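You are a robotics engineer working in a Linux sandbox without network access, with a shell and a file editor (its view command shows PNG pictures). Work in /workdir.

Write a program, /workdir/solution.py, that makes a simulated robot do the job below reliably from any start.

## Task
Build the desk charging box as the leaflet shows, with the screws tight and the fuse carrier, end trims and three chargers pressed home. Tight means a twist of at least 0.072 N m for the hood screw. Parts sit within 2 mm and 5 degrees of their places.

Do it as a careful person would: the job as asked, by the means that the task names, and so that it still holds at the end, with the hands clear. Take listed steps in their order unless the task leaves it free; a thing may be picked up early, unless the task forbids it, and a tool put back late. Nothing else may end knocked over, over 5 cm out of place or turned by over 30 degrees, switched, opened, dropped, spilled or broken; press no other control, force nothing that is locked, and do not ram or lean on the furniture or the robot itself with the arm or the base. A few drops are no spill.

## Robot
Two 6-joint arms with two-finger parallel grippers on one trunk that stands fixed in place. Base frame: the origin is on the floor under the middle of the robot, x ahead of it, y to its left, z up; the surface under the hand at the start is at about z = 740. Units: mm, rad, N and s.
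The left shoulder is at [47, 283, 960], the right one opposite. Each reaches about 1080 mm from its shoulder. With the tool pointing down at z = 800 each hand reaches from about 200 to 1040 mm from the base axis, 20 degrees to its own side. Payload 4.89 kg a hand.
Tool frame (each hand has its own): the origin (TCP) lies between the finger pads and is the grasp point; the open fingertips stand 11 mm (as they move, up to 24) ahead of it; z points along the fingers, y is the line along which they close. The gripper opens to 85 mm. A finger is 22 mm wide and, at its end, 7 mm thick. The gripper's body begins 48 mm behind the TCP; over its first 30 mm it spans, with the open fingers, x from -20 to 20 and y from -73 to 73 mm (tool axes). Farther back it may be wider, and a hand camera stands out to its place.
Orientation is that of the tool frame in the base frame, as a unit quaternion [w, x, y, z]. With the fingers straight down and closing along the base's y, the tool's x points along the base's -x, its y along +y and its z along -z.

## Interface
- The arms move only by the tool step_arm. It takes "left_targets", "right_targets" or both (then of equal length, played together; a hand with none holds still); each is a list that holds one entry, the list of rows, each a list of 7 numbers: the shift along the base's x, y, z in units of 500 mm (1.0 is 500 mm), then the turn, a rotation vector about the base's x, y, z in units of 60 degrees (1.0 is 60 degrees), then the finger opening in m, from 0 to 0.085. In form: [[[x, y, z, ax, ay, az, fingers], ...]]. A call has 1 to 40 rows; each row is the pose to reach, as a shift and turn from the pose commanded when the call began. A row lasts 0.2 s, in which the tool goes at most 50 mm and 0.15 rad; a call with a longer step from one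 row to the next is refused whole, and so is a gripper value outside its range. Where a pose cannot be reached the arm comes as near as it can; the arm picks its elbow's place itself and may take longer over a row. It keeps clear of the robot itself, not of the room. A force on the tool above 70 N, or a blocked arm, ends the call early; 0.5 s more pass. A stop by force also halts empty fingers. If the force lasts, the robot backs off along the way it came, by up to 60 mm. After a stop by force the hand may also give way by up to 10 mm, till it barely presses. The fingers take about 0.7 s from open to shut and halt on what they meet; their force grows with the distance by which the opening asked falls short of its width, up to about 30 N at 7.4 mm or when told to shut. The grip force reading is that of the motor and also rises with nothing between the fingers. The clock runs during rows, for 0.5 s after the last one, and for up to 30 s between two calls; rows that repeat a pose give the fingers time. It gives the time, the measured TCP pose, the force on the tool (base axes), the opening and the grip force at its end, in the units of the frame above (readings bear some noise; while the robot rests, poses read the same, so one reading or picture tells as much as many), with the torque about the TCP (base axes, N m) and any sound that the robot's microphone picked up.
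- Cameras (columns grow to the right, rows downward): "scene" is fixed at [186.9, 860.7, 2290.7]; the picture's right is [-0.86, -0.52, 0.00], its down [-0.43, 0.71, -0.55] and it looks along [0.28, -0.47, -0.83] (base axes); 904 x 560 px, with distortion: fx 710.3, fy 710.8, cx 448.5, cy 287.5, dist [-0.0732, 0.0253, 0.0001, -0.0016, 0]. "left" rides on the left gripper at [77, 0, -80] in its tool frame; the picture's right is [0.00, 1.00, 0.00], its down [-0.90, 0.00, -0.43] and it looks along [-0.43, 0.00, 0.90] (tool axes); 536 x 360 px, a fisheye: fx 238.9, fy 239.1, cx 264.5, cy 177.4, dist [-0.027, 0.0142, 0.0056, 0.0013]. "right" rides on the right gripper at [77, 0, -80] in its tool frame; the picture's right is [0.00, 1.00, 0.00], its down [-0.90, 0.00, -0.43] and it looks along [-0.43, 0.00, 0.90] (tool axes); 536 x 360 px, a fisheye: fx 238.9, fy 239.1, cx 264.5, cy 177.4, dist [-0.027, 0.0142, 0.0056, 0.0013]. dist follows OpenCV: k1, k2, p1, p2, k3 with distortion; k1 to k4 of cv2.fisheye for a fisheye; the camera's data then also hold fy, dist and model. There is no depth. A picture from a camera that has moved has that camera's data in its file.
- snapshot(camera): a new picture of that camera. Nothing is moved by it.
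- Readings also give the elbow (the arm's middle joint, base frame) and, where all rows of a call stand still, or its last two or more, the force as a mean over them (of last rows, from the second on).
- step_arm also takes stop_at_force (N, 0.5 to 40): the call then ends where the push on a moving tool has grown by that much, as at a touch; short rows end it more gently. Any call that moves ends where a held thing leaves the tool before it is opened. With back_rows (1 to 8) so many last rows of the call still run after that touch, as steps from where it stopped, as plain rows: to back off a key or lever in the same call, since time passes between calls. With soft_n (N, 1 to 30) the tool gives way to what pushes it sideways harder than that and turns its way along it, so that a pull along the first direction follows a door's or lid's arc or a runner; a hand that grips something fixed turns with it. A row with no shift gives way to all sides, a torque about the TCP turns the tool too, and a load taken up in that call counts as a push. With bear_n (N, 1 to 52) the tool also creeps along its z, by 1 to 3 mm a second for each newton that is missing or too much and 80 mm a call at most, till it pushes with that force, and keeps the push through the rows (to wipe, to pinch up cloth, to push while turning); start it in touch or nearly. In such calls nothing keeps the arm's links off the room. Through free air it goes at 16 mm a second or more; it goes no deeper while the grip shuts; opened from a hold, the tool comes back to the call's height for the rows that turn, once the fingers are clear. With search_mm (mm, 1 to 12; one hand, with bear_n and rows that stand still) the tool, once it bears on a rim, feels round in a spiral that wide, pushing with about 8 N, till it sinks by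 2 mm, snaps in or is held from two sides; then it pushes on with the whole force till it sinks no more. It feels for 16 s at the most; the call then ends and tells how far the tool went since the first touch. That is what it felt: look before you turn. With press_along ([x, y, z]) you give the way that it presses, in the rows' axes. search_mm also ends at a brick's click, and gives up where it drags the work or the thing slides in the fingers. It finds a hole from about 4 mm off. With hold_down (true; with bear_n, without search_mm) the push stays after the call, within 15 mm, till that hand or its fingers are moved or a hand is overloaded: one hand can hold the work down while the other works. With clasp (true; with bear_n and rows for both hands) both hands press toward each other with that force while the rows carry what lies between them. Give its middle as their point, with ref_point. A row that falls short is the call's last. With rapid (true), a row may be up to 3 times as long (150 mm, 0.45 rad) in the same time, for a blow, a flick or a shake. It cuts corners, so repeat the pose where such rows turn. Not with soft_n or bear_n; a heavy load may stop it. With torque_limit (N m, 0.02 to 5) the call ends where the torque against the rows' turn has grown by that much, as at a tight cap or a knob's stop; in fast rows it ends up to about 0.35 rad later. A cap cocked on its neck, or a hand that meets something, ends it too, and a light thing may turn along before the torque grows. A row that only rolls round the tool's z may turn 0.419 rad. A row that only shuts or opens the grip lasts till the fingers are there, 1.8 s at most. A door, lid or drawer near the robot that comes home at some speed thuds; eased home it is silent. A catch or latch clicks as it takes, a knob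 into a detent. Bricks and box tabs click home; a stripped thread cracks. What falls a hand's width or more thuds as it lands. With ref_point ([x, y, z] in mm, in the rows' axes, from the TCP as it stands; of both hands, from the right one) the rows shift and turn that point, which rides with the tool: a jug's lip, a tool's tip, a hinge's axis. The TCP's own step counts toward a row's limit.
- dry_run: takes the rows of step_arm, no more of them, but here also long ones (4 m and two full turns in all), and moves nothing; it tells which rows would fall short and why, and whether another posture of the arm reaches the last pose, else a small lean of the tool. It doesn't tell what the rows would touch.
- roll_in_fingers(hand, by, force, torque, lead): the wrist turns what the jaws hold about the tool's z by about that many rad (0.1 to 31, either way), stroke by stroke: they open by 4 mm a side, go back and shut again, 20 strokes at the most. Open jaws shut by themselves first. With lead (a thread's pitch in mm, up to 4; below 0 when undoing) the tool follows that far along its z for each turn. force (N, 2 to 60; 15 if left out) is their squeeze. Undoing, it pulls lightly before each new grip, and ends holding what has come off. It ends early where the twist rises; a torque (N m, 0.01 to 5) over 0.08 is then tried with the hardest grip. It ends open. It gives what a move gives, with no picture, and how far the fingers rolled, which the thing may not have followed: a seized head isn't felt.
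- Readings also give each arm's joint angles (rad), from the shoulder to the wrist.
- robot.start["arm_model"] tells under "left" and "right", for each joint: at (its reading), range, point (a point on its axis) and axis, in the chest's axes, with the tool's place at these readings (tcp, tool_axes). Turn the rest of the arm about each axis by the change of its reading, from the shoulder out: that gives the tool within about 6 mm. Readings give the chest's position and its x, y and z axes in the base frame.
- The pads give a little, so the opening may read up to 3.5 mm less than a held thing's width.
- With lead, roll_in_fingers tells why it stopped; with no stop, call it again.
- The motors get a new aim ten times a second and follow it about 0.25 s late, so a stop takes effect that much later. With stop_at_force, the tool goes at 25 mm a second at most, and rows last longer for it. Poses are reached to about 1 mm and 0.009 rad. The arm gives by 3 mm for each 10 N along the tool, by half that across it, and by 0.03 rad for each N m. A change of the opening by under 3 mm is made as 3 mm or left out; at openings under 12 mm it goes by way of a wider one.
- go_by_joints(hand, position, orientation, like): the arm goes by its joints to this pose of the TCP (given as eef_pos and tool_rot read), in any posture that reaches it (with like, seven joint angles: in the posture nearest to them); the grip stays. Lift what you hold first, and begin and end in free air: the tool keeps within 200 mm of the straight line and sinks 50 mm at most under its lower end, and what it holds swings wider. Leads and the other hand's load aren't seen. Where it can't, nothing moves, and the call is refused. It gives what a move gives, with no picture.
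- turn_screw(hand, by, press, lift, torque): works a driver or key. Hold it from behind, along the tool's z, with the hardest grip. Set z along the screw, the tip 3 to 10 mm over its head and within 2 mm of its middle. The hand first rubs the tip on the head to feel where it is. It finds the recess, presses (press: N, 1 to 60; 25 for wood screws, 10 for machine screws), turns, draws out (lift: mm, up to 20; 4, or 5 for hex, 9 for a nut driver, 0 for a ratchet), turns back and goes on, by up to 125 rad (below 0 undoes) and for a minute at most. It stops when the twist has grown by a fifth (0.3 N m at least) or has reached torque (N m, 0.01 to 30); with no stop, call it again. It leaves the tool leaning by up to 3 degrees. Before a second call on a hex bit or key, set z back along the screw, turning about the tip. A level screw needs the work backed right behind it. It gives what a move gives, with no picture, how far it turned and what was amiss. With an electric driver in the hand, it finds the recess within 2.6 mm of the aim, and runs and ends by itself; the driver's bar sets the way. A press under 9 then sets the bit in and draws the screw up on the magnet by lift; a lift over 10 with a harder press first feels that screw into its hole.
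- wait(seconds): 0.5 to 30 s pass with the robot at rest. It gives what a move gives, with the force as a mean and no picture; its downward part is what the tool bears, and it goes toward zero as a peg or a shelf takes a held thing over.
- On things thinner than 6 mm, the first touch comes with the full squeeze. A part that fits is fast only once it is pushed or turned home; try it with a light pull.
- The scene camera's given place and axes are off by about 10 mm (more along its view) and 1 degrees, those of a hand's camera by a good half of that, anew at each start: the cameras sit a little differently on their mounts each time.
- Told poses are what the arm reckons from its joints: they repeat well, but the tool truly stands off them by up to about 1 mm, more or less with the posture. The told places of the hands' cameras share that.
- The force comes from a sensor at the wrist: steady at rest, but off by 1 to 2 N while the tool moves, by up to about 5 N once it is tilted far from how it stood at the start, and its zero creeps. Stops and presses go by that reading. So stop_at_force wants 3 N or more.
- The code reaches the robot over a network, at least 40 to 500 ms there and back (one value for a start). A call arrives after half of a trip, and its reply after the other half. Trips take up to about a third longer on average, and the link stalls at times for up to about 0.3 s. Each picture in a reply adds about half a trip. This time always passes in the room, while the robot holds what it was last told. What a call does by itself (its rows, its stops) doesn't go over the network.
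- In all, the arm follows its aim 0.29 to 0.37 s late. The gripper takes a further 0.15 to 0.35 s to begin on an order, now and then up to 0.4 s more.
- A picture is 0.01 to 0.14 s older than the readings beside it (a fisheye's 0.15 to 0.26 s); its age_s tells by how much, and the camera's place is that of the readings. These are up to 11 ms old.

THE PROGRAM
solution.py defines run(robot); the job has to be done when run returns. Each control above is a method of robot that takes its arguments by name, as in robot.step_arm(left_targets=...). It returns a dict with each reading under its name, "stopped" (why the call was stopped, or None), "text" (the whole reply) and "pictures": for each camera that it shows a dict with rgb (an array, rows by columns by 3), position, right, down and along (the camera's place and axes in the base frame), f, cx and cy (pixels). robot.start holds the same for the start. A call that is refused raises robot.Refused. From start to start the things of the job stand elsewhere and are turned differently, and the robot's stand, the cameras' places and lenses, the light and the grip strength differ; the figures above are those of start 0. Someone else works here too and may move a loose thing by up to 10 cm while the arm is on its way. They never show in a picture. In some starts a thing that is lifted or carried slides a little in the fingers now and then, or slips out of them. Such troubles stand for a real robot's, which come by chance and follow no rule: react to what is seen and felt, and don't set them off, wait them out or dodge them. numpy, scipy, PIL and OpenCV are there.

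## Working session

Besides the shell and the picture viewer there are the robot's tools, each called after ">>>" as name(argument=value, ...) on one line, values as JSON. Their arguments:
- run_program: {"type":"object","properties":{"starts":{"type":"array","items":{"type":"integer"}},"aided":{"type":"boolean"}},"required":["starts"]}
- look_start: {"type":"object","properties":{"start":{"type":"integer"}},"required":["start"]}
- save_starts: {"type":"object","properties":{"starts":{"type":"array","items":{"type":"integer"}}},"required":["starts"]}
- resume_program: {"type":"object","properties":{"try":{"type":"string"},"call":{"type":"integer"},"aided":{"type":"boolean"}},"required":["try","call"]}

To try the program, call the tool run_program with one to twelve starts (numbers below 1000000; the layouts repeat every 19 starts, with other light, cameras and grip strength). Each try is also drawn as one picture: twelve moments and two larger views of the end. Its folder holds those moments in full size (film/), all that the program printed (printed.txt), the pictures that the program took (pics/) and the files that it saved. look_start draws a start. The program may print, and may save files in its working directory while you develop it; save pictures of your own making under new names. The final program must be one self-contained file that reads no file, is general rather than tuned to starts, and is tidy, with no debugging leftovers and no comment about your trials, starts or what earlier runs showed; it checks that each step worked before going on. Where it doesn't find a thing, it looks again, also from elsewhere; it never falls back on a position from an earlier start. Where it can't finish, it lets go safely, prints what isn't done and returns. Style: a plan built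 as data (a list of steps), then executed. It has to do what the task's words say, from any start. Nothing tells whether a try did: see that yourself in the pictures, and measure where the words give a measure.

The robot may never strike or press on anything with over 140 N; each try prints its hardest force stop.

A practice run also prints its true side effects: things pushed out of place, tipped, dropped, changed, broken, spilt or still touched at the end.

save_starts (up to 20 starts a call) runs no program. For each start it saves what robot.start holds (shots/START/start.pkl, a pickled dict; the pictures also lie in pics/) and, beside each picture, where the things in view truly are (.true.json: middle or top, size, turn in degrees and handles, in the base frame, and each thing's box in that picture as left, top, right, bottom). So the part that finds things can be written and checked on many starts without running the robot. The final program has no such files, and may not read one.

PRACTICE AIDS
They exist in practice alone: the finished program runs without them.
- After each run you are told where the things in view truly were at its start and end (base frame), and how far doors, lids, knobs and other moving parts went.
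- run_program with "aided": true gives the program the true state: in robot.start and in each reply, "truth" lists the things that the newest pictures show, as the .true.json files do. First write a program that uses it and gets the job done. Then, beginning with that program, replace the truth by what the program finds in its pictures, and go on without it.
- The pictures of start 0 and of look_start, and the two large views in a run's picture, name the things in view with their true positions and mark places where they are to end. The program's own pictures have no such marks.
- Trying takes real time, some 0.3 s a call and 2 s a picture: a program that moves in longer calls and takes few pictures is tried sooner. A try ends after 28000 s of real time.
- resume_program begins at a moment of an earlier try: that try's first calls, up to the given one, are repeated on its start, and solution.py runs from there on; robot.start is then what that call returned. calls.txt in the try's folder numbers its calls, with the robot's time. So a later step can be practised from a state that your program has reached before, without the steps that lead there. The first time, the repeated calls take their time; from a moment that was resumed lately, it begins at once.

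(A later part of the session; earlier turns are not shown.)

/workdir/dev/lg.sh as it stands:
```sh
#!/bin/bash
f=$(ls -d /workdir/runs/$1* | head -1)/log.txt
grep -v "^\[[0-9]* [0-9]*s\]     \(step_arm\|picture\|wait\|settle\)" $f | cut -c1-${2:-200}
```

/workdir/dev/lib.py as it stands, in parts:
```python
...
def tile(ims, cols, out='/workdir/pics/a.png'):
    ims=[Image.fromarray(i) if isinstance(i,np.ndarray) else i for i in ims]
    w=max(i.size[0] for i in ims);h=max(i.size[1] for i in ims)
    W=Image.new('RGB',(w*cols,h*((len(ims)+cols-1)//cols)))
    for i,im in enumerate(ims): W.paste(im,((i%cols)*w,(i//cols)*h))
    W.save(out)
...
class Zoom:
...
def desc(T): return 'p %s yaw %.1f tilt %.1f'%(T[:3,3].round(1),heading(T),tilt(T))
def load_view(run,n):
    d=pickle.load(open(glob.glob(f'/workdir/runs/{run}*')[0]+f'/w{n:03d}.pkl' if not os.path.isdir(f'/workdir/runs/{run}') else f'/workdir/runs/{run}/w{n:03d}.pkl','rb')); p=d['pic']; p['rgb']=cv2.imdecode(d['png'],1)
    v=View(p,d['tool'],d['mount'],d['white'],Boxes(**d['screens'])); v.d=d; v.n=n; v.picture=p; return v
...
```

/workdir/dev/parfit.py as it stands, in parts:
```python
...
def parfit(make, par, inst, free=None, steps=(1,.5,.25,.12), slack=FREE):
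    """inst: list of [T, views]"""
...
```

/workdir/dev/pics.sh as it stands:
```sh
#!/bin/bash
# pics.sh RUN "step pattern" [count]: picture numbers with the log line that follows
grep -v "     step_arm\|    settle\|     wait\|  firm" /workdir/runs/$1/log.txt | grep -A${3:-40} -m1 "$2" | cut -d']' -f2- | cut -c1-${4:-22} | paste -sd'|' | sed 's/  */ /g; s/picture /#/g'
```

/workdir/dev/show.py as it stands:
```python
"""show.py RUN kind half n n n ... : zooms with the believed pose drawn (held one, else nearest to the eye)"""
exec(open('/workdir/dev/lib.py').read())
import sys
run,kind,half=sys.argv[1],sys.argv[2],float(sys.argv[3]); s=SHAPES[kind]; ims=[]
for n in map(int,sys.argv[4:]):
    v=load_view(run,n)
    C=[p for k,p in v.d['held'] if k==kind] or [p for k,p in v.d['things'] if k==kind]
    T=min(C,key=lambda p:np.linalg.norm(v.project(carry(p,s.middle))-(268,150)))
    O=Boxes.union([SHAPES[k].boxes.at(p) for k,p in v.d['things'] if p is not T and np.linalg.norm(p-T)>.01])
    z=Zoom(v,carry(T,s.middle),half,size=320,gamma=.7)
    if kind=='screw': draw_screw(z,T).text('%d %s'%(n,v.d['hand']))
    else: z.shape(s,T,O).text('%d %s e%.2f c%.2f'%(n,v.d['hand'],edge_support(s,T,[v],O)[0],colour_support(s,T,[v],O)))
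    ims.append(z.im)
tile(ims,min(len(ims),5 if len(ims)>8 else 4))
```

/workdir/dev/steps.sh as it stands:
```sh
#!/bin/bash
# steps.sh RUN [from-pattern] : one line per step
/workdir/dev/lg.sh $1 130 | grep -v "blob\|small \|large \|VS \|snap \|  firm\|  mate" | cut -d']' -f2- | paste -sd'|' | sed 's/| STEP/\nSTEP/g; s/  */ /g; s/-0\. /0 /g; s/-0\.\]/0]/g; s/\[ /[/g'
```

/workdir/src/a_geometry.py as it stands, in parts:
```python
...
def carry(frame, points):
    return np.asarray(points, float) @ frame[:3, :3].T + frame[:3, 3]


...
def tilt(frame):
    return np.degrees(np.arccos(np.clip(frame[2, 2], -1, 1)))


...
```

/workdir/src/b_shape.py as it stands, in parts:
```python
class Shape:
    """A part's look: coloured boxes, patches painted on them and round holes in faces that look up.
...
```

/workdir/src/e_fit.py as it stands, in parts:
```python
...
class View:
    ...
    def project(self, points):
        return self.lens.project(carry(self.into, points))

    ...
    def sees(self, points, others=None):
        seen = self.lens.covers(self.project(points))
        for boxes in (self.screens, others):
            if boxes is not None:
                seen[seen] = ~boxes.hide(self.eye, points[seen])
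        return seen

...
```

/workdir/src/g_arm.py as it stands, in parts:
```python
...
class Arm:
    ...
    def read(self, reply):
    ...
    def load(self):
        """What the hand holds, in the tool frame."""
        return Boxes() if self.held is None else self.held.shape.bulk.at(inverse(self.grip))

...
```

```bash
cd /workdir; dev/steps.sh 031_start7 | sed -n 2,22p | sed 's/| in hand [^|]*//g; s/| box [^|]*//g; s/| jiggled [^|]*//g' | cut -c1-800;  dev/steps.sh 031_start7 | grep "trim" | cut -c1-900
```

```text
STEP fit green bar (34, 0.0, 8.0) 0| examine green bar 0.57 [746.2 -67.2 762. ] y89.9 t0.0| take green bar left 5.0 [0. 0. 28.4] y-0.0 t180.0 7.0| confirm 0.57 [0. -0.56 0. ] [0. 0. 0]| touch [-0.7 -0.5 3.8]| bear [0.4 -1.5 0.2] [-3.2 -2. 8.8]| SEAT green bar 0.49 at seat 0.48 [0.31 -0.95 -0.59] [-0.7 -0.1 0.1]| DONE fit green bar d[-0.5 -2.4 -0.4] yaw 0 tilt 0/0
STEP fit brown bar (34, -12.5, 8.0) 0| examine brown bar 0.54 [782.3 -67.2 762. ] y90.1 t0.0| take brown bar left 5.0 [0. 0. 36.4] y-0.0 t180.0 7.0| confirm 0.57 [0 -0.02 0. ] [0. 0. 0.2]| TROUBLE fit brown bar the brown bar left the fingers
STEP fit brown bar (34, -12.5, 8.0) 1| searching brown bar| examine brown bar 0.66 [783.9 -61. 762. ] y89.1 t0.0| take brown bar right 5.0 [0. 0. 36.4] y180.0 t180.0 7.0| confirm 0.40 [0. 0.36 0. ] [0 0 0.2]| touch [-0.2 -0.1 1.2]| bear [0.1 0.1 1.1] [-0.2 -0.2 6.4]| SEAT brown bar 0.56 at seat 0.27 [-3.75 0.42 3.25] [-0.1 1.8 -0.2]| SEAT brown bar 0.59 at seat 0.34 [-4.12 0.08 4.06] [-2. 1.5 0.1]| DONE fit brown bar d[0.2 4.3 -4.4] yaw 0 tilt 0/2
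STEP fit blue bar (34, 12.5, 8.0) 0| examine blue bar 0.59 [818.2 -67.1 762. ] y89.8 t0.0| take blue bar right 5.0 [0. 0. 36.4] y180.0 t180.0 7.0| confirm 0.54 [0. -0.55 0. ] [0. 0. -0.1]| TROUBLE fit blue bar the blue bar left the fingers
STEP fit blue bar (34, 12.5, 8.0) 1| searching blue bar| examine blue bar 0.62 [818.3 -66.2 762. ] y90.1 t0.0| take blue bar left 5.0 [0. 0. 36.4] y-0.0 t180.0 7.0| confirm 0.49 [0 -0.03 0 ] [0. 0. 0.4]| TROUBLE fit blue bar the blue bar left the fingers
STEP fit blue bar (34, 12.5, 8.0) 2| searching blue bar| examine blue bar 0.31 [702.5 -55.8 745.6] y88.8 t3.8| TROUBLE fit blue bar the blue bar does not show clearly
STEP fit blue bar (34, 12.5, 8.0) 3| searching blue bar| examine blue bar 0.56 [706.3 -70.3 740. ] y86.9 t0.0| take blue bar right 5.0 [0. 0. 36.4] y180.0 t180.0 7.0| confirm 0.65 [0. -0.23 0 ] [0. 0. -0.1]| touch [-0.3 0. 4. ]| bear [0.5 0.6 4. ] [-2.6 -0.5 9.2]| second opinion 0.58 [8.88 -0.01 -1.84] [0.1 -2.8 -0.1]| touch [0.1 0.5 -0.4]| bear [0.1 0.2 -2.1] [-1.1 -1. 6.7]| SEAT blue bar 0.55 at seat 0.49 [2.82 -2.11 1.8 ] [0.3 0.1 0.1]| DONE fit blue bar d[-0.7 -2.1 -0.2] yaw 0 tilt 0/0
STEP press blue bar (34, 12.5, 8.0) 0| press touch [0.3 0.9 -0.4]| pressed [0.5 0.8 -0.5] [-1.2 -2.8 12.5]| PRESSED blue bar True -0.5| DONE press blue bar d[-0.6 -2.4 -0.3] yaw 0 tilt 0/0
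STEP fit fuse block (-118.5, 0, 8.0) 0| take fuse block left 45.0 [0. 0. 30.] y-0.0 t180.0 7.0| confirm 0.77 [0.06 -0.24 -0.36] [0 -0.1 -0.2]| touch [0.3 0 0.2]| bear [0.6 -0.4 0. ] [-1.6 1.5 6.5]| SEAT fuse block 0.80 at seat 0.39 [-1.29 -0.11 0.03] [-0.3 -0.1 0. ]| DONE fit fuse block d[-0.5 0.1 -0.3] yaw -0 tilt 0/0
STEP fit fuse carrier (-118.5, 0, 21.7) 0| take fuse carrier right 26.0 [24. 0. 14.5] y180.0 t90.0 7.0| confirm 0.72 [-0.04 -0.95 1.01] [-0.2 0 0 ]| hand over to 12.0 [0. 0. 40.5] y-90.0 t180.0 at [545.3 -4.2 922. ] y-28.8 t56.2| taker sees 0.54 [-0.35 0.22 0.1 ] [0. 0.2 0.7]| touch [-0.3 0.1 8.8]| bear [0. -0.2 5.4] [-2. 2.8 8.8]| bear 16 [-0.1 -0.2 0.4] [-3.3 4. 15.8]| bear 24 [0. -0.3 0.2] [-4.5 5.7 23.9]| SEAT fuse carrier 0.41 at seat 0.31 [1.1 -1.18 -0.25] [0.1 -4.4 -0.1]| DONE fit fuse carrier d[-0.7 0.1 -0.3] yaw -0 tilt 0/0
STEP press fuse carrier (-118.5, 0, 21.7) 0| press touch [0.7 -0.1 -0.4]| pressed [0.9 0.5 -1.1] [-5.8 -1.4 40. ]| PRESSED fuse carrier True -0.2| DONE press fuse carrier d[-0.4 -1.2 -0.3] yaw 0 tilt 0/0
STEP fit switch (-70, 0, 8.0) 0| take switch left 44.8 [0. 0. 34.] y180.0 t180.0 7.0| confirm 0.64 [-0.02 -0.05 -0.56] [0 0 0.3]| touch [0.3 0. 5.7]| bear [0.9 -0.7 5.3] [-0.5 0.7 9.5]| second opinion 0.53 [0.26 0.05 -0.78] [0 -0.6 0.2]| touch [0.4 0.2 5. ]| bear [0. -0.2 4.6] [0.9 0.2 7.8]| second opinion 0.54 [-1.12 0.07 0.05] [0. -0.1 0.2]| touch [1. 0.1 5.1]| bear [0.7 0 4.8] [0.3 -0.5 7.5]| TROUBLE fit switch the switch does not go into its seat
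STEP fit switch (-70, 0, 8.0) 1| touch [0.6 -0.4 5.2]| bear [0.5 -0.7 4.8] [0.8 0.3 6. ]| second opinion 0.58 [-0.92 0.02 -0.51] [0 -0.5 -0.1]| touch [1.4 0. 5.1]| bear [1.2 -0.2 4.9] [1. 0.3 7.7]| second opinion 0.53 [0.58 0.13 -0.17] [0.3 -1.1 0.3]| touch [0.1 -0.6 5.2]| bear [0.5 -0.8 5.1] [0.1 0.6 8. ]| TROUBLE fit switch the switch does not go into its seat
STEP fit switch (-70, 0, 8.0) 2| set aside switch [495.1 312. 740. ] y0.2 t0.0| examine switch 0.63 [495.2 311.7 740. ] y-0.1 t0.0| take switch left 44.8 [0. 0. 34.] y180.0 t180.0 7.0| confirm 0.59 [-0.05 -0.16 -0.45] [0 0. -0.2]| touch [0.2 0.5 6.1]| bear [0.8 -0.2 5.6] [0. 0.5 7.3]| second opinion 0.48 [0.14 0.02 0.37] [-0.1 -0.1 0.2]| touch [0.6 0.2 6.2]| bear [0.7 -0.8 5.8] [0.8 0.6 7.3]| second opinion 0.55 [0.63 0.05 -1.41] [0. -0.3 0.1]| touch [0.4 -0.6 4.7]| bear [0.9 -0.6 4.3] [0.4 -0.1 7.9]| SEAT switch 0.49 at seat 0.33 [-0.12 2.73 2.82] [-0.6 1. -0.5]| SEAT switch 0.46 at seat 0.25 [-0.31 2.15 3.62] [-1.8 1.5 -0.2]| TROUBLE fit switch the switch does not sit in its seat
STEP fit switch (-70, 0, 8.0) 3| examine switch 0.52 [545.4 -130. 751. ] y83.6 t6.3| take switch left 44.8 [0. 0. 34.] y-0.0 t180.0 7.0| confirm 0.53 [0.92 -0.26 -0.03] [-0.2 0. -0.2]| touch [0.8 -0.4 5.6]| bear [0.8 0 5.1] [0.2 -0.3 7.8]| second opinion 0.50 [-0.34 -0.05 -1.25] [-0.1 0.5 0.2]| touch [0.6 -0.6 5.6]| bear [1. -0.5 5.2] [0.6 -0.2 7.3]| second opinion 0.55 [1.02 -0.02 -0.6 ] [0 0.1 0.1]| touch [0.1 0.1 5.2]| bear [0.3 0.1 4.8] [-0.2 -0.1 7.5]| SEAT switch 0.59 at seat 0.46 [0.22 0.11 -0.51] [0.2 0.8 -0.2]| DONE fit switch d[-0.5 -1.8 0 ] yaw -0 tilt 0/0
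STEP fit socket (-18, 0, 8.0) 0| take socket left 44.8 [0. 0. 34.] y-0.0 t180.0 7.0| confirm 0.71 [0.16 -0.55 0.15] [-0.1 -0.1 0.2]| touch [0.4 -0.2 0.8]| bear [0.1 -0.4 0.6] [-0.8 2. 6.9]| SEAT socket 0.71 at seat 0.57 [-1.32 -0.45 -0.26] [-0.4 0.9 0.1]| DONE fit socket d[-1.1 -0.9 0. ] yaw 0 tilt 0/0
STEP fit socket (34, 0, 8.0) 0| take socket left 44.8 [0. 0. 34.] y-0.0 t180.0 7.0| confirm 0.74 [0.03 -0.34 0.09] [0 0 0.1]| touch [-0.1 0 0.8]| bear [0.1 -0.1 0.7] [-2.1 1.3 8.5]| SEAT socket 0.67 at seat 0.61 [-0.13 -0.23 0.51] [-0.5 -0.2 0.1]| DONE fit socket d[-0.5 0.5 0.2] yaw -0 tilt 0/0
STEP fit socket (86, 0, 8.0) 0| take socket left 44.8 [0. 0. 34.] y-0.0 t180.0 7.0| confirm 0.75 [-0.13 0.18 0.17] [0 0 0]| touch [0.2 1.2 1.3]| bear [0.1 1. 1.1] [1.7 1.7 7. ]| SEAT socket 0.66 at seat 0.64 [0.02 -0.19 0.29] [-0.4 -0.3 0.1]| DONE fit socket d[-0.2 0 0.4] yaw 0 tilt 0/0
STEP fit usb (138, 0, 8.0) 0| take usb left 44.8 [0. 0. 34.] y-0.0 t180.0 7.0| confirm 0.77 [-0.1 0.01 -0.23] [-0.1 0. 0. ]| touch [0.6 0.4 -0.1]| bear [0.7 0.3 -0.2] [-1.7 1.1 6.8]| SEAT usb 0.73 at seat 0.55 [0.91 -0.36 0.39] [-0.2 -0.4 0. ]| DONE fit usb d[0.1 -0.1 0.5] yaw 0 tilt 0/0
STEP fit hood (9.3, 0, 8.0) 0| examine hood 0.59 [882.4 -64.7 752. ] y-90.1 t0.0| take hood right 58.0 [0. 0. 26.6] y180.0 t180.0 7.0| confirm 0.67 [0.73 0.63 -0.03] [-0.1 0.1 0. ]| touch [0.2 0.2 0.5]| bear [0.3 0.2 0.4] [-0.7 -0.8 5.9]| SEAT hood 0.64 at seat 0.69 [0.7 0.17 0.41] [0.2 0.2 0 ]| DONE fit hood d[-1.6 -1.7 -0.2] yaw 0 tilt 0/0
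STEP start screw screw (-160, -15, 35.0) 0| take screw right 8.8 [0 -3.5 36.3] y90.0 t180.0 7.0| confirm 0.92 [-0.49 0.8 -0.12] [0 0 0.1]| hole [-0.2 0.4 0. ]| probe [0.6 0.7 1. ]| hole [0.4 0.2 0 ]| touch [-0.6 0.1 -7.7]| HEAD 0.96 [0.06 0.29 0 ] [0 0 0]| DONE start screw screw d[-0.3 -0.9 -0.5] yaw 179 tilt 0/0
STEP fit trim (-160, 0, 47.0) 0| take trim right 56.0 [0. 0. 26.] y-0.0 t180.0 7.0| confirm 0.71 [-0.32 0.1 -0.17] [0. -0.1 -0.4]| in hand 0.86 [-1.59 0.02 -2.17] [0.3 -6.3 0.3]| in hand 0.67 [-0.05 0. 0. ] [0. 0 0.]| box 0.60 [0.33 -0.3 -0.03] [0. 0. 0.1]| in hand 0.59 [0.02 0 0 ] [0 0. 0]| box 0.57 [0.08 -0.19 -0.02] [0. 0. 0]| touch [0.2 0.1 4.2]| bear [0.2 0.1 4.2] [-0.5 -0.6 7.6]| bear 16 [0.4 0.1 4.1] [-2.5 -1.1 15.5]| bear 24 [0.5 0. 3.9] [-3.9 -1.4 23. ]| box 0.63 [0.42 0.15 -0.03] [0. 0. 0.1]| SEAT trim 0.43 at seat 0.17 [-3.32 -0.76 0.13] [0.2 -2.8 -0.1]| box 0.62 [0.08 -0.18 -0.03] [0. 0. -0.1]| SEAT trim 0.39 at seat 0.19 [-2.72 -0.06 -0.31] [0.1 -5.7 -0.1]| TROUBLE fit trim the trim does not sit in its seat
STEP fit trim (-160, 0, 47.0) 1| examine trim 0.50 [537. -221.9 792.9] y-95.5 t36.2| take trim right 22.0 [0. 0. 27.3] y-90.0 t180.0 7.0| confirm 0.61 [0.35 -0.55 0.17] [-0.1 0. 0.1]| in hand 0.68 [-0.02 2.8 -3.65] [-1. 0 -0.2]| in hand 0.61 [-0.01 -0.22 0 ] [0 0 0]| box 0.68 [-0.05 0.9 -0.05] [0. 0. 0.2]| in hand 0.57 [-0.01 -0.14 0 ] [0 0 0]| box 0.65 [-0.38 -0.15 -0.03] [0. 0. 0]| touch [0.2 0. 4.3]| bear [0.2 0. 4.2] [-1.1 -1. 8. ]| bear 16 [0.3 0.1 4.2] [-2.9 -1.4 15.6]| bear 24 [1.8 0.4 -4.1] [4.5 1.7 5. ]| box 0.72 [-0.06 -0.18 0.02] [0 0. -0.1]| SEAT trim 0.76 at seat 0.62 [0.44 0.26 -0.32] [0 -0.5 0.1]| DONE fit trim d[-0.1 -1.2 -0.5] yaw 0 tilt 0/0
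STEP press trim (-160, 0, 47.0) 0| box 0.67 [-0.02 0.32 -0.05] [0. 0. -0.1]| press touch [0.1 -0.3 0 ]| pressed [0.2 -0.3 -0.1] [-8.2 -3.7 38.2]| PRESSED trim True -0.0| DONE press trim d[-1.5 -1.2 -0.6] yaw 0 tilt 0/0
STEP fit trim (178, 0, 47.0) 0| take trim right 22.0 [0. 0. 30.3] y-90.0 t180.0 7.0| confirm 0.80 [-0.16 0.16 -0.14] [-0.1 0 -0.1]| in hand 0.72 [0.02 1.07 -1.43] [-0.4 0 0.1]| in hand 0.65 [0.02 0.51 0. ] [0 0. 0.]| box 0.73 [-0.5 -0.52 0.03] [0 0. 0.2]| in hand 0.65 [0. -0.37 0 ] [0. 0 0.]| box 0.68 [0.18 -0.17 0.05] [0 0. 0]| touch [0. -0.3 5.1]| bear [0.1 -0.2 5.1] [-0.8 -2.4 9.2]| jiggled [1.1 0.3 -0.5] [3. 0.8 3.5]| bear 16 [1.6 0.4 -2.2] [2.3 -0.7 15.6]| bear 24 [1.6 0.5 -2.3] [0.2 -2.1 23.8]| box 0.69 [1.29 0.54 0.11] [0. 0 -0.1]| SEAT trim 0.79 at seat 0.49 [0.57 -0.29 -0.36] [-0.2 0.1 -0.1]| DONE fit trim d[-0.5 -1. -0.4] yaw 0 tilt 0/0
STEP press trim (178, 0, 47.0) 0| box 0.73 [0.16 -0.43 0.07] [0. 0 0.]| press touch [-0.3 0 0.2]| pressed [-0.2 0 0 ] [-9.3 4.2 39.4]| PRESSED trim True 0.1| DONE press trim d[-0.2 0.1 -0.3] yaw 0 tilt 0/0
```

```bash
cd /workdir; dev/pics.sh 031_start7 "STEP fit trim" 75 26
```

```text
 STEP fit trim (-160, 0, 4| take trim right 56.0 [ 0.| #259 right| confirm 0.71 [-0.32 0.| #260 right| in hand 0.86 [-1.59 0.| #261 right| in hand 0.67 [-0.05 0.| box 0.60 [ 0.33 -0.3 -| mate [ 0.1 -0.18 -0. | #262 right| in hand 0.59 [ 0.02 -0.| box 0.57 [ 0.08 -0.19 -| mate [-0.05 -0.23 -0. | touch [0.2 0.1 4.2]| bear [0.2 0.1 4.2] [-0.| bear 16 [0.4 0.1 4.1] [| bear 24 [0.5 0. 3.9] [| #263 right| #264 right| box 0.63 [ 0.42 0.15 -| SEAT trim 0.43 at seat 0.| #265 right| #266 right| box 0.62 [ 0.08 -0.18 -| SEAT trim 0.39 at seat 0.| TROUBLE fit trim the trim| STEP fit trim (-160, 0, 4| #267 right| #268 right| examine trim 0.50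 [ 537. | take trim right 22.0 [ 0.| #269 right| confirm 0.61 [ 0.35 -0.| #270 right| in hand 0.68 [-0.02 2.| #271 right| in hand 0.61 [-0.01 -0.| box 0.68 [-0.05 0.9 -| mate [ 0.08 -0.09 0. | #272 right| in hand 0.57 [-0.01 -0.| box 0.65 [-0.38 -0.15 -| mate [ 0.06 -0.1 0.01| touch [0.2 0. 4.3]| bear [0.2 0. 4.2] [-1.| bear 16 [0.3 0.1 4.2] [| bear 24 [ 1.8 0.4 -4.1| #273 right| #274 right| box 0.72 [-0.06 -0.18 | SEAT trim 0.76 at seat 0.| DONE fit trim d[-0.1 -1.2| snap 1105 {}| STEP press trim (-160, 0,| #275 right| box 0.67 [-0.02 0.32 -| press touch [ 0.1 -0.3 | pressed [ 0.2 -0.3 -0.1| PRESSED trim True -0.0| DONE press trim d[-1.5 -1| snap 1113 {}| STEP fit trim (178, 0, 47| take trim right 22.0 [ 0.| #276 right| confirm 0.80 [-0.16 0.| #277 right| in hand 0.72 [ 0.02 1.| #278 right| in hand 0.65 [0.02 0.51| box 0.73 [-0.5 -0.52 | mate [0.33 0. 0.02] [| #279 right| in hand 0.65 [ 0. -0.| box 0.68 [ 0.18 -0.17 | mate [ 0.28 -0.04 0.02
```

```bash
cd /workdir; python3 dev/show.py 031_start7 trim 42 259 260 261 262 263 264 267 268 269 270 271 272 273 274 277
```

```text
(no output)
```

View /workdir/pics/a.png

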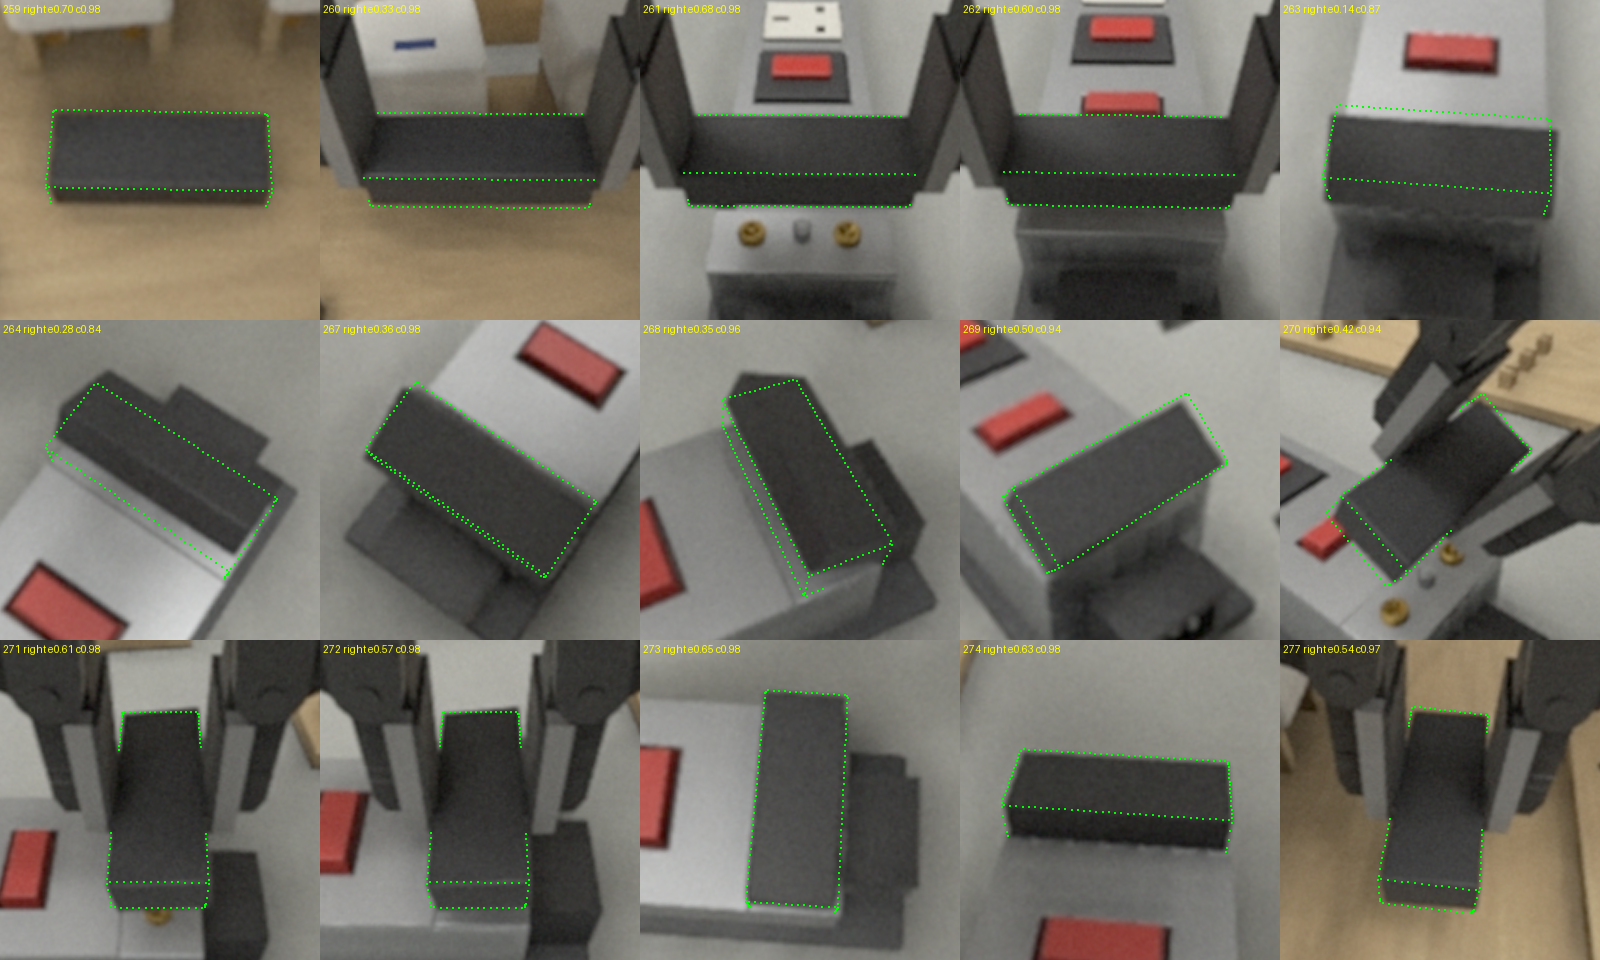

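```bash
cd /workdir; cat dev/parfit.py; sed -n 1,68p src/b_shape.py; sed -n 1,102p src/e_fit.py
```

```text
from lib import *
def parfit(make, par, inst, free=None, steps=(1,.5,.25,.12), slack=FREE):
    """inst: list of [T, views]"""
    par=dict(par)
    def score(p):
        s=make(**p); tot=0;n=0
        for T,vs in inst:
            a,b=edge_support(s,T,vs); tot+=a*b; n+=b
        return tot/n
    for st in steps:
        s=make(**par)
        for it in inst: it[0]=refine(s,it[0],it[1],slack=slack,reaches=(4,2,1.5) if st>=1 else (2,1.5))
        best=score(par)
        for k in (free or par):
            for sg in (1,-1):
                ok=False
                for _ in range(4):
                    q=dict(par); q[k]+=sg*st; sc=score(q)
                    if sc>best+1e-4: best=sc; par=q; ok=True
                    else: break
                if ok: break
    s=make(**par)
    for it in inst: it[0]=refine(s,it[0],it[1],slack=slack,reaches=(2,1.5))
    print({k:round(v,2) for k,v in par.items()},round(best,3))
    for T,vs in inst: print('  ',desc(T))
    return s
def best_of(s,Ts,vs,**k):
    R=[refine(s,T,vs,reaches=(10,6,4,2),**k) for T in Ts]; sc=[edge_support(s,T,vs)[0] for T in R]; return R[int(np.argmax(sc))]


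class Shape:
    """A part's look: coloured boxes, patches painted on them and round holes in faces that look up.

    A box is (x0, x1, y0, y1, z0, z1, colour), followed by the radius of its edges if these are rounded.
    """

    def __init__(self, solids, paints=(), rings=(), twins=(), spacing=1.5, bulk=None):
        self.recipe = solids, paints, rings
        self.boxes = Boxes.spanning(solids)
        corners = self.boxes.corners().reshape(-1, 3)
        self.low, self.high = corners.min(0), corners.max(0)
        self.middle, self.radius = (self.low + self.high) / 2, np.linalg.norm(self.high - self.low) / 2
        self.bulk = self.boxes if bulk is None else Boxes.spanning(bulk)
        self.twins = [np.eye(4), *twins]
        self.spacing = spacing
        self.colours = sorted({item[6] for item in (*solids, *paints)})
        self.items = [(np.sort(np.reshape(item[:6], (3, 2))), 1 + self.colours.index(item[6]), index >= len(solids))
                      for index, item in enumerate((*solids, *paints))]
        self._trace_edges(rings)
        self._round_edges([solid for solid in solids if len(solid) > 7])
        self._cover_faces(rings)

    @classmethod
    def joined(cls, members):
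        """One shape from several, each given with its offset."""
        solids, paints, rings = [], [], []
        for shape, offset in members:
            for pile, items in zip((solids, paints), shape.recipe):
                pile += [(*(np.array(item[:6]) + np.repeat(offset, 2)), *item[6:]) for item in items]
            rings += [(*np.add(ring[:3], offset), ring[3]) for ring in shape.recipe[2]]
        return cls(solids, paints, rings, spacing=2.5)

    def _label(self, points):
        labels = np.zeros(points.shape[:-1], int)
        for span, colour, is_paint in self.items:
            inside = ((points > span[:, 0]) & (points < span[:, 1])).all(-1)
            labels[inside & (labels > 0) if is_paint else inside] = colour
        return labels

    @staticmethod
    def _steps(span, spacing):
        count = max(1, round((span[1] - span[0]) / spacing))
        return span[0] + (np.arange(count) + 0.5) * (span[1] - span[0]) / count

    def _trace_edges(self, rings):
        points, alongs, outs, marks = [], [], [], []
        for axis in range(3):
            u, v = np.eye(3)[(axis + 1) % 3], np.eye(3)[(axis + 2) % 3]
            around = np.array([u + v, v - u, -u - v, u - v])
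            found = np.concatenate([
                grid(*[self._steps(span[k], self.spacing) if k == axis else span[k] for k in range(3)]).reshape(-1, 3)
                for span, _, _ in self.items])
            cell = np.where(np.arange(3) == axis, self.spacing, 0.01)
            found = found[np.unique(np.round(found / cell), axis=0, return_index=True)[1]]
            labels = self._label(found[:, None] + 0.05 * around)
            filled = (labels > 0).sum(1)
            mixed = labels.max(1) != np.where(labels > 0, labels, 99).min(1)
            real = (filled % 2 == 1) | ((filled == 2) & mixed)
            points.append(found[real])
            alongs.append(np.tile(np.eye(3)[axis], (real.sum(), 1)))
            outs.append(unit((labels[real] == 0) @ around))
            marks.append(np.where(mixed, 2.0, np.where(filled == 3, 0.4, 1.0))[real])
        for x, y, z, radius in rings:
            angle = np.linspace(0, 2 * np.pi, 14, endpoint=False)
            spoke = np.stack([np.cos(angle), np.sin(angle), 0 * angle], 1)
            points.append((x, y, z) + radius * spoke)


# ---------------------------------------------------------------- fitting shapes to pictures

# Ranges of log(red / green), log(green / blue) and brightness, with the table's grey as the unit.
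COLOURS = {
    "black": ((-0.09, 0.22), (-0.11, 0.35), (0.0, 0.55)),
    "hole": ((-2.0, 2.0), (-2.0, 2.0), (0.0, 0.55)),
    "blue": ((-1.5, -0.12), (-1.2, -0.30), (0.25, 2.5)),
    "green": ((-1.5, -0.10), (0.35, 1.2), (0.3, 2.5)),
    "brown": ((0.30, 0.60), (0.12, 0.60), (0.3, 1.05)),
    "orange": ((0.52, 1.6), (0.36, 2.0), (0.3, 2.5)),
    "red": ((0.55, 2.0), (-0.15, 0.2), (0.3, 2.5)),
    "grey": ((-0.03, 0.14), (-0.06, 0.19), (0.45, 1.25)),
    "white": ((-0.02, 0.11), (-0.02, 0.15), (0.65, 3.0)),
    "steel": ((-0.05, 0.35), (-0.06, 0.2), (0.35, 2.0)),
    "brass": ((0.12, 0.6), (0.55, 2.5), (0.15, 2.5)),
    "copper": ((-0.5, 0.7), (-0.7, 0.9), (0.25, 2.5)),
    "wood": ((0.12, 0.25), (0.22, 0.45), (0.4, 1.5)),
}


def likeness(colours, name):
    """From 0 to 1, how well each colour fits the named one."""
    logs = np.log(colours + 0.04)
    features = logs[..., 0] - logs[..., 1], logs[..., 1] - logs[..., 2], colours.max(-1)
    excess = sum((np.maximum(0, np.maximum(low - value, value - high)) / soft) ** 2
                 for value, (low, high), soft in zip(features, COLOURS[name], (0.06, 0.07, 0.13)))
    return np.exp(-excess)


class View:
    """One picture of a hand camera, with where it was taken from and what of the robot stood in it."""

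    def __init__(self, picture, tool, mount, white, screens):
        self.lens = Lens(picture)
        self.tool = tool
        self.camera = tool @ mount
        self.eye = self.camera[:3, 3]
        self.into = inverse(self.camera)
        self.image = picture["rgb"].astype(np.float32)
        self.white = np.asarray(white, np.float32)
        self.screens = screens

    def project(self, points):
        return self.lens.project(carry(self.into, points))

    def rays(self, pixels):
        return self.lens.rays(pixels) @ self.camera[:3, :3].T

    def sees(self, points, others=None):
        seen = self.lens.covers(self.project(points))
        for boxes in (self.screens, others):
            if boxes is not None:
                seen[seen] = ~boxes.hide(self.eye, points[seen])
        return seen

    def colours(self, points):
        """Colours at these points, scaled so that the table reads (1, 1, 1)."""
        return sample(self.image, self.project(points)) / self.white


class Edges:
    """The edge points of a placed shape that one view shows, in the shape's frame."""

    def __init__(self, shape, place, view, others=None, stride=1):
        eye = carry(inverse(place), view.eye)
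        points, alongs, outs, radii, marks = (
            values[::stride] for values in (shape.points, shape.alongs, shape.outs, shape.radii, shape.marks))
        lifted = points + 0.25 * outs
        seen = marks > 0
        if radii.any():
            core = points - outs * (radii * np.sqrt(2))[:, None]
            sideways = unit(np.cross(alongs, core - eye))
            facing = (sideways * outs).sum(1)
            points = core + sideways * (np.sign(facing) * radii)[:, None]
            seen &= (radii == 0) | (abs(facing) > 0.7)
        seen[seen] = view.sees(carry(place, lifted[seen]), others)
        seen[seen] = ~shape.boxes.hide(eye, lifted[seen])
        self.view, self.points = view, points[seen]
        relative = view.into @ place
        self.pixels, self.normals, length = view.lens.line(carry(relative, self.points), alongs[seen] @ relative[:3, :3].T)
        self.weight = np.minimum(1, length * shape.spacing * stride / 2) * marks[seen]

    def match(self, reach):
        """Finds the picture's edges nearby: their offsets in pixels and how clear they are."""
        offsets, values, slope = profiles(self.view.image, self.pixels, self.normals, reach)
        self.places, heights = peaks(offsets, np.linalg.norm(slope, axis=2))
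        contrast = heights / (1.2 + 0.012 * values[:, 1:-1].mean(2))
        self.quality = contrast ** 2 / (contrast ** 2 + 4)
        return self


def matched_edges(shape, place, views, others, reach, stride=1):
    every = [Edges(shape, place, view, others, stride) for view in views]
    return [edges.match(reach) for edges in every if len(edges.points) > 2]


FREE = (20, 20, 20, 0.5, 0.5, 0.5)
LYING = (20, 20, 0.02, 1e-4, 1e-4, 0.5)
```

```bash
cd /workdir; cat > /tmp/d3.py <<'E'
import sys; sys.path.insert(0,'/workdir/dev')
from parfit import *
# gather close views of lying trims in all 031 runs
inst=[]
for s in (1,2,4,5,6,7,8,9):
    run=f'031_start{s}'
    st=pickle.load(open(sorted(glob.glob(f'/workdir/runs/{run}/state_*.pkl'))[0],'rb'))
    V=[load_view(run,n) for n in range(8,50)]
    for t in st['things']:
        if t['kind']=='trim' and tilt(t['place'])<1:
            T=t['place']; c=T[:3,3]
            vs=[v for v in V if np.linalg.norm(v.eye-c)<215 and np.linalg.norm(v.project(c)-(268,150))<110 and v.sees(c[None]+13*Z)[0]]
            print(s,desc(T),len(vs))
            if len(vs)>=2: inst.append([T,vs[-4:]])
for name,mk,par in (('sharp',lambda a,b,h:Shape([(-a,a,-b,b,0,h,'black')]),dict(a=11,b=28,h=12)),
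    ('round',lambda a,b,h,r:Shape([(-a,a,-b,b,0,h,'black',max(r,.05))]),dict(a=11,b=28,h=12,r=1.)),):
    I=[[T.copy(),vs] for T,vs in inst]; print(name); parfit(mk,par,I,steps=(.5,.25,.12),slack=(20,20,.3,1e-4,1e-4,.5))
E
python3 /tmp/d3.py 2>&1 | grep -v "^   p"; python3 - <<'E'
exec(open('/workdir/dev/lib.py').read())
ims=[]
for n in (259,260,274,264):
    v=load_view('031_start7',n); C=[p for k,p in v.d['held'] if k=='trim'] or [p for k,p in v.d['things'] if k=='trim']
    T=min(C,key=lambda p:np.linalg.norm(v.project(carry(p,(0,0,6)))-(268,150)))
    ims.append(Zoom(v,carry(T,(0,0,6)),36,size=600,gain=2.2,gamma=.9).im)
tile(ims,2)
E
```

```text
1 p [ 663.  -389.1  752. ] yaw -94.0 tilt 0.0 6
1 p [ 647.4 -300.5  752. ] yaw -179.8 tilt 0.0 9
2 p [ 696.8 -345.6  752. ] yaw 179.9 tilt 0.0 6
2 p [ 701.6 -227.4  751.2] yaw -131.9 tilt 0.0 8
4 p [ 745.8 -445.7  751.1] yaw -0.4 tilt 0.0 5
4 p [ 745.9 -350.8  750.9] yaw -180.0 tilt 0.0 6
5 p [ 647.1 -295.4  752. ] yaw 179.7 tilt 0.0 3
5 p [ 647.3 -200.7  752. ] yaw -179.9 tilt 0.0 6
6 p [ 647.  -301.4  752.8] yaw 179.9 tilt 0.0 4
8 p [ 647.  -199.6  752. ] yaw 179.8 tilt 0.0 6
9 p [ 696.6 -444.4  751.2] yaw -0.4 tilt 0.0 5
sharp
{'a': 10.62, 'b': 27.62, 'h': 11.88} 0.822
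round
{'a': 10.88, 'b': 27.87, 'h': 12.12, 'r': 1.0} 0.932
```

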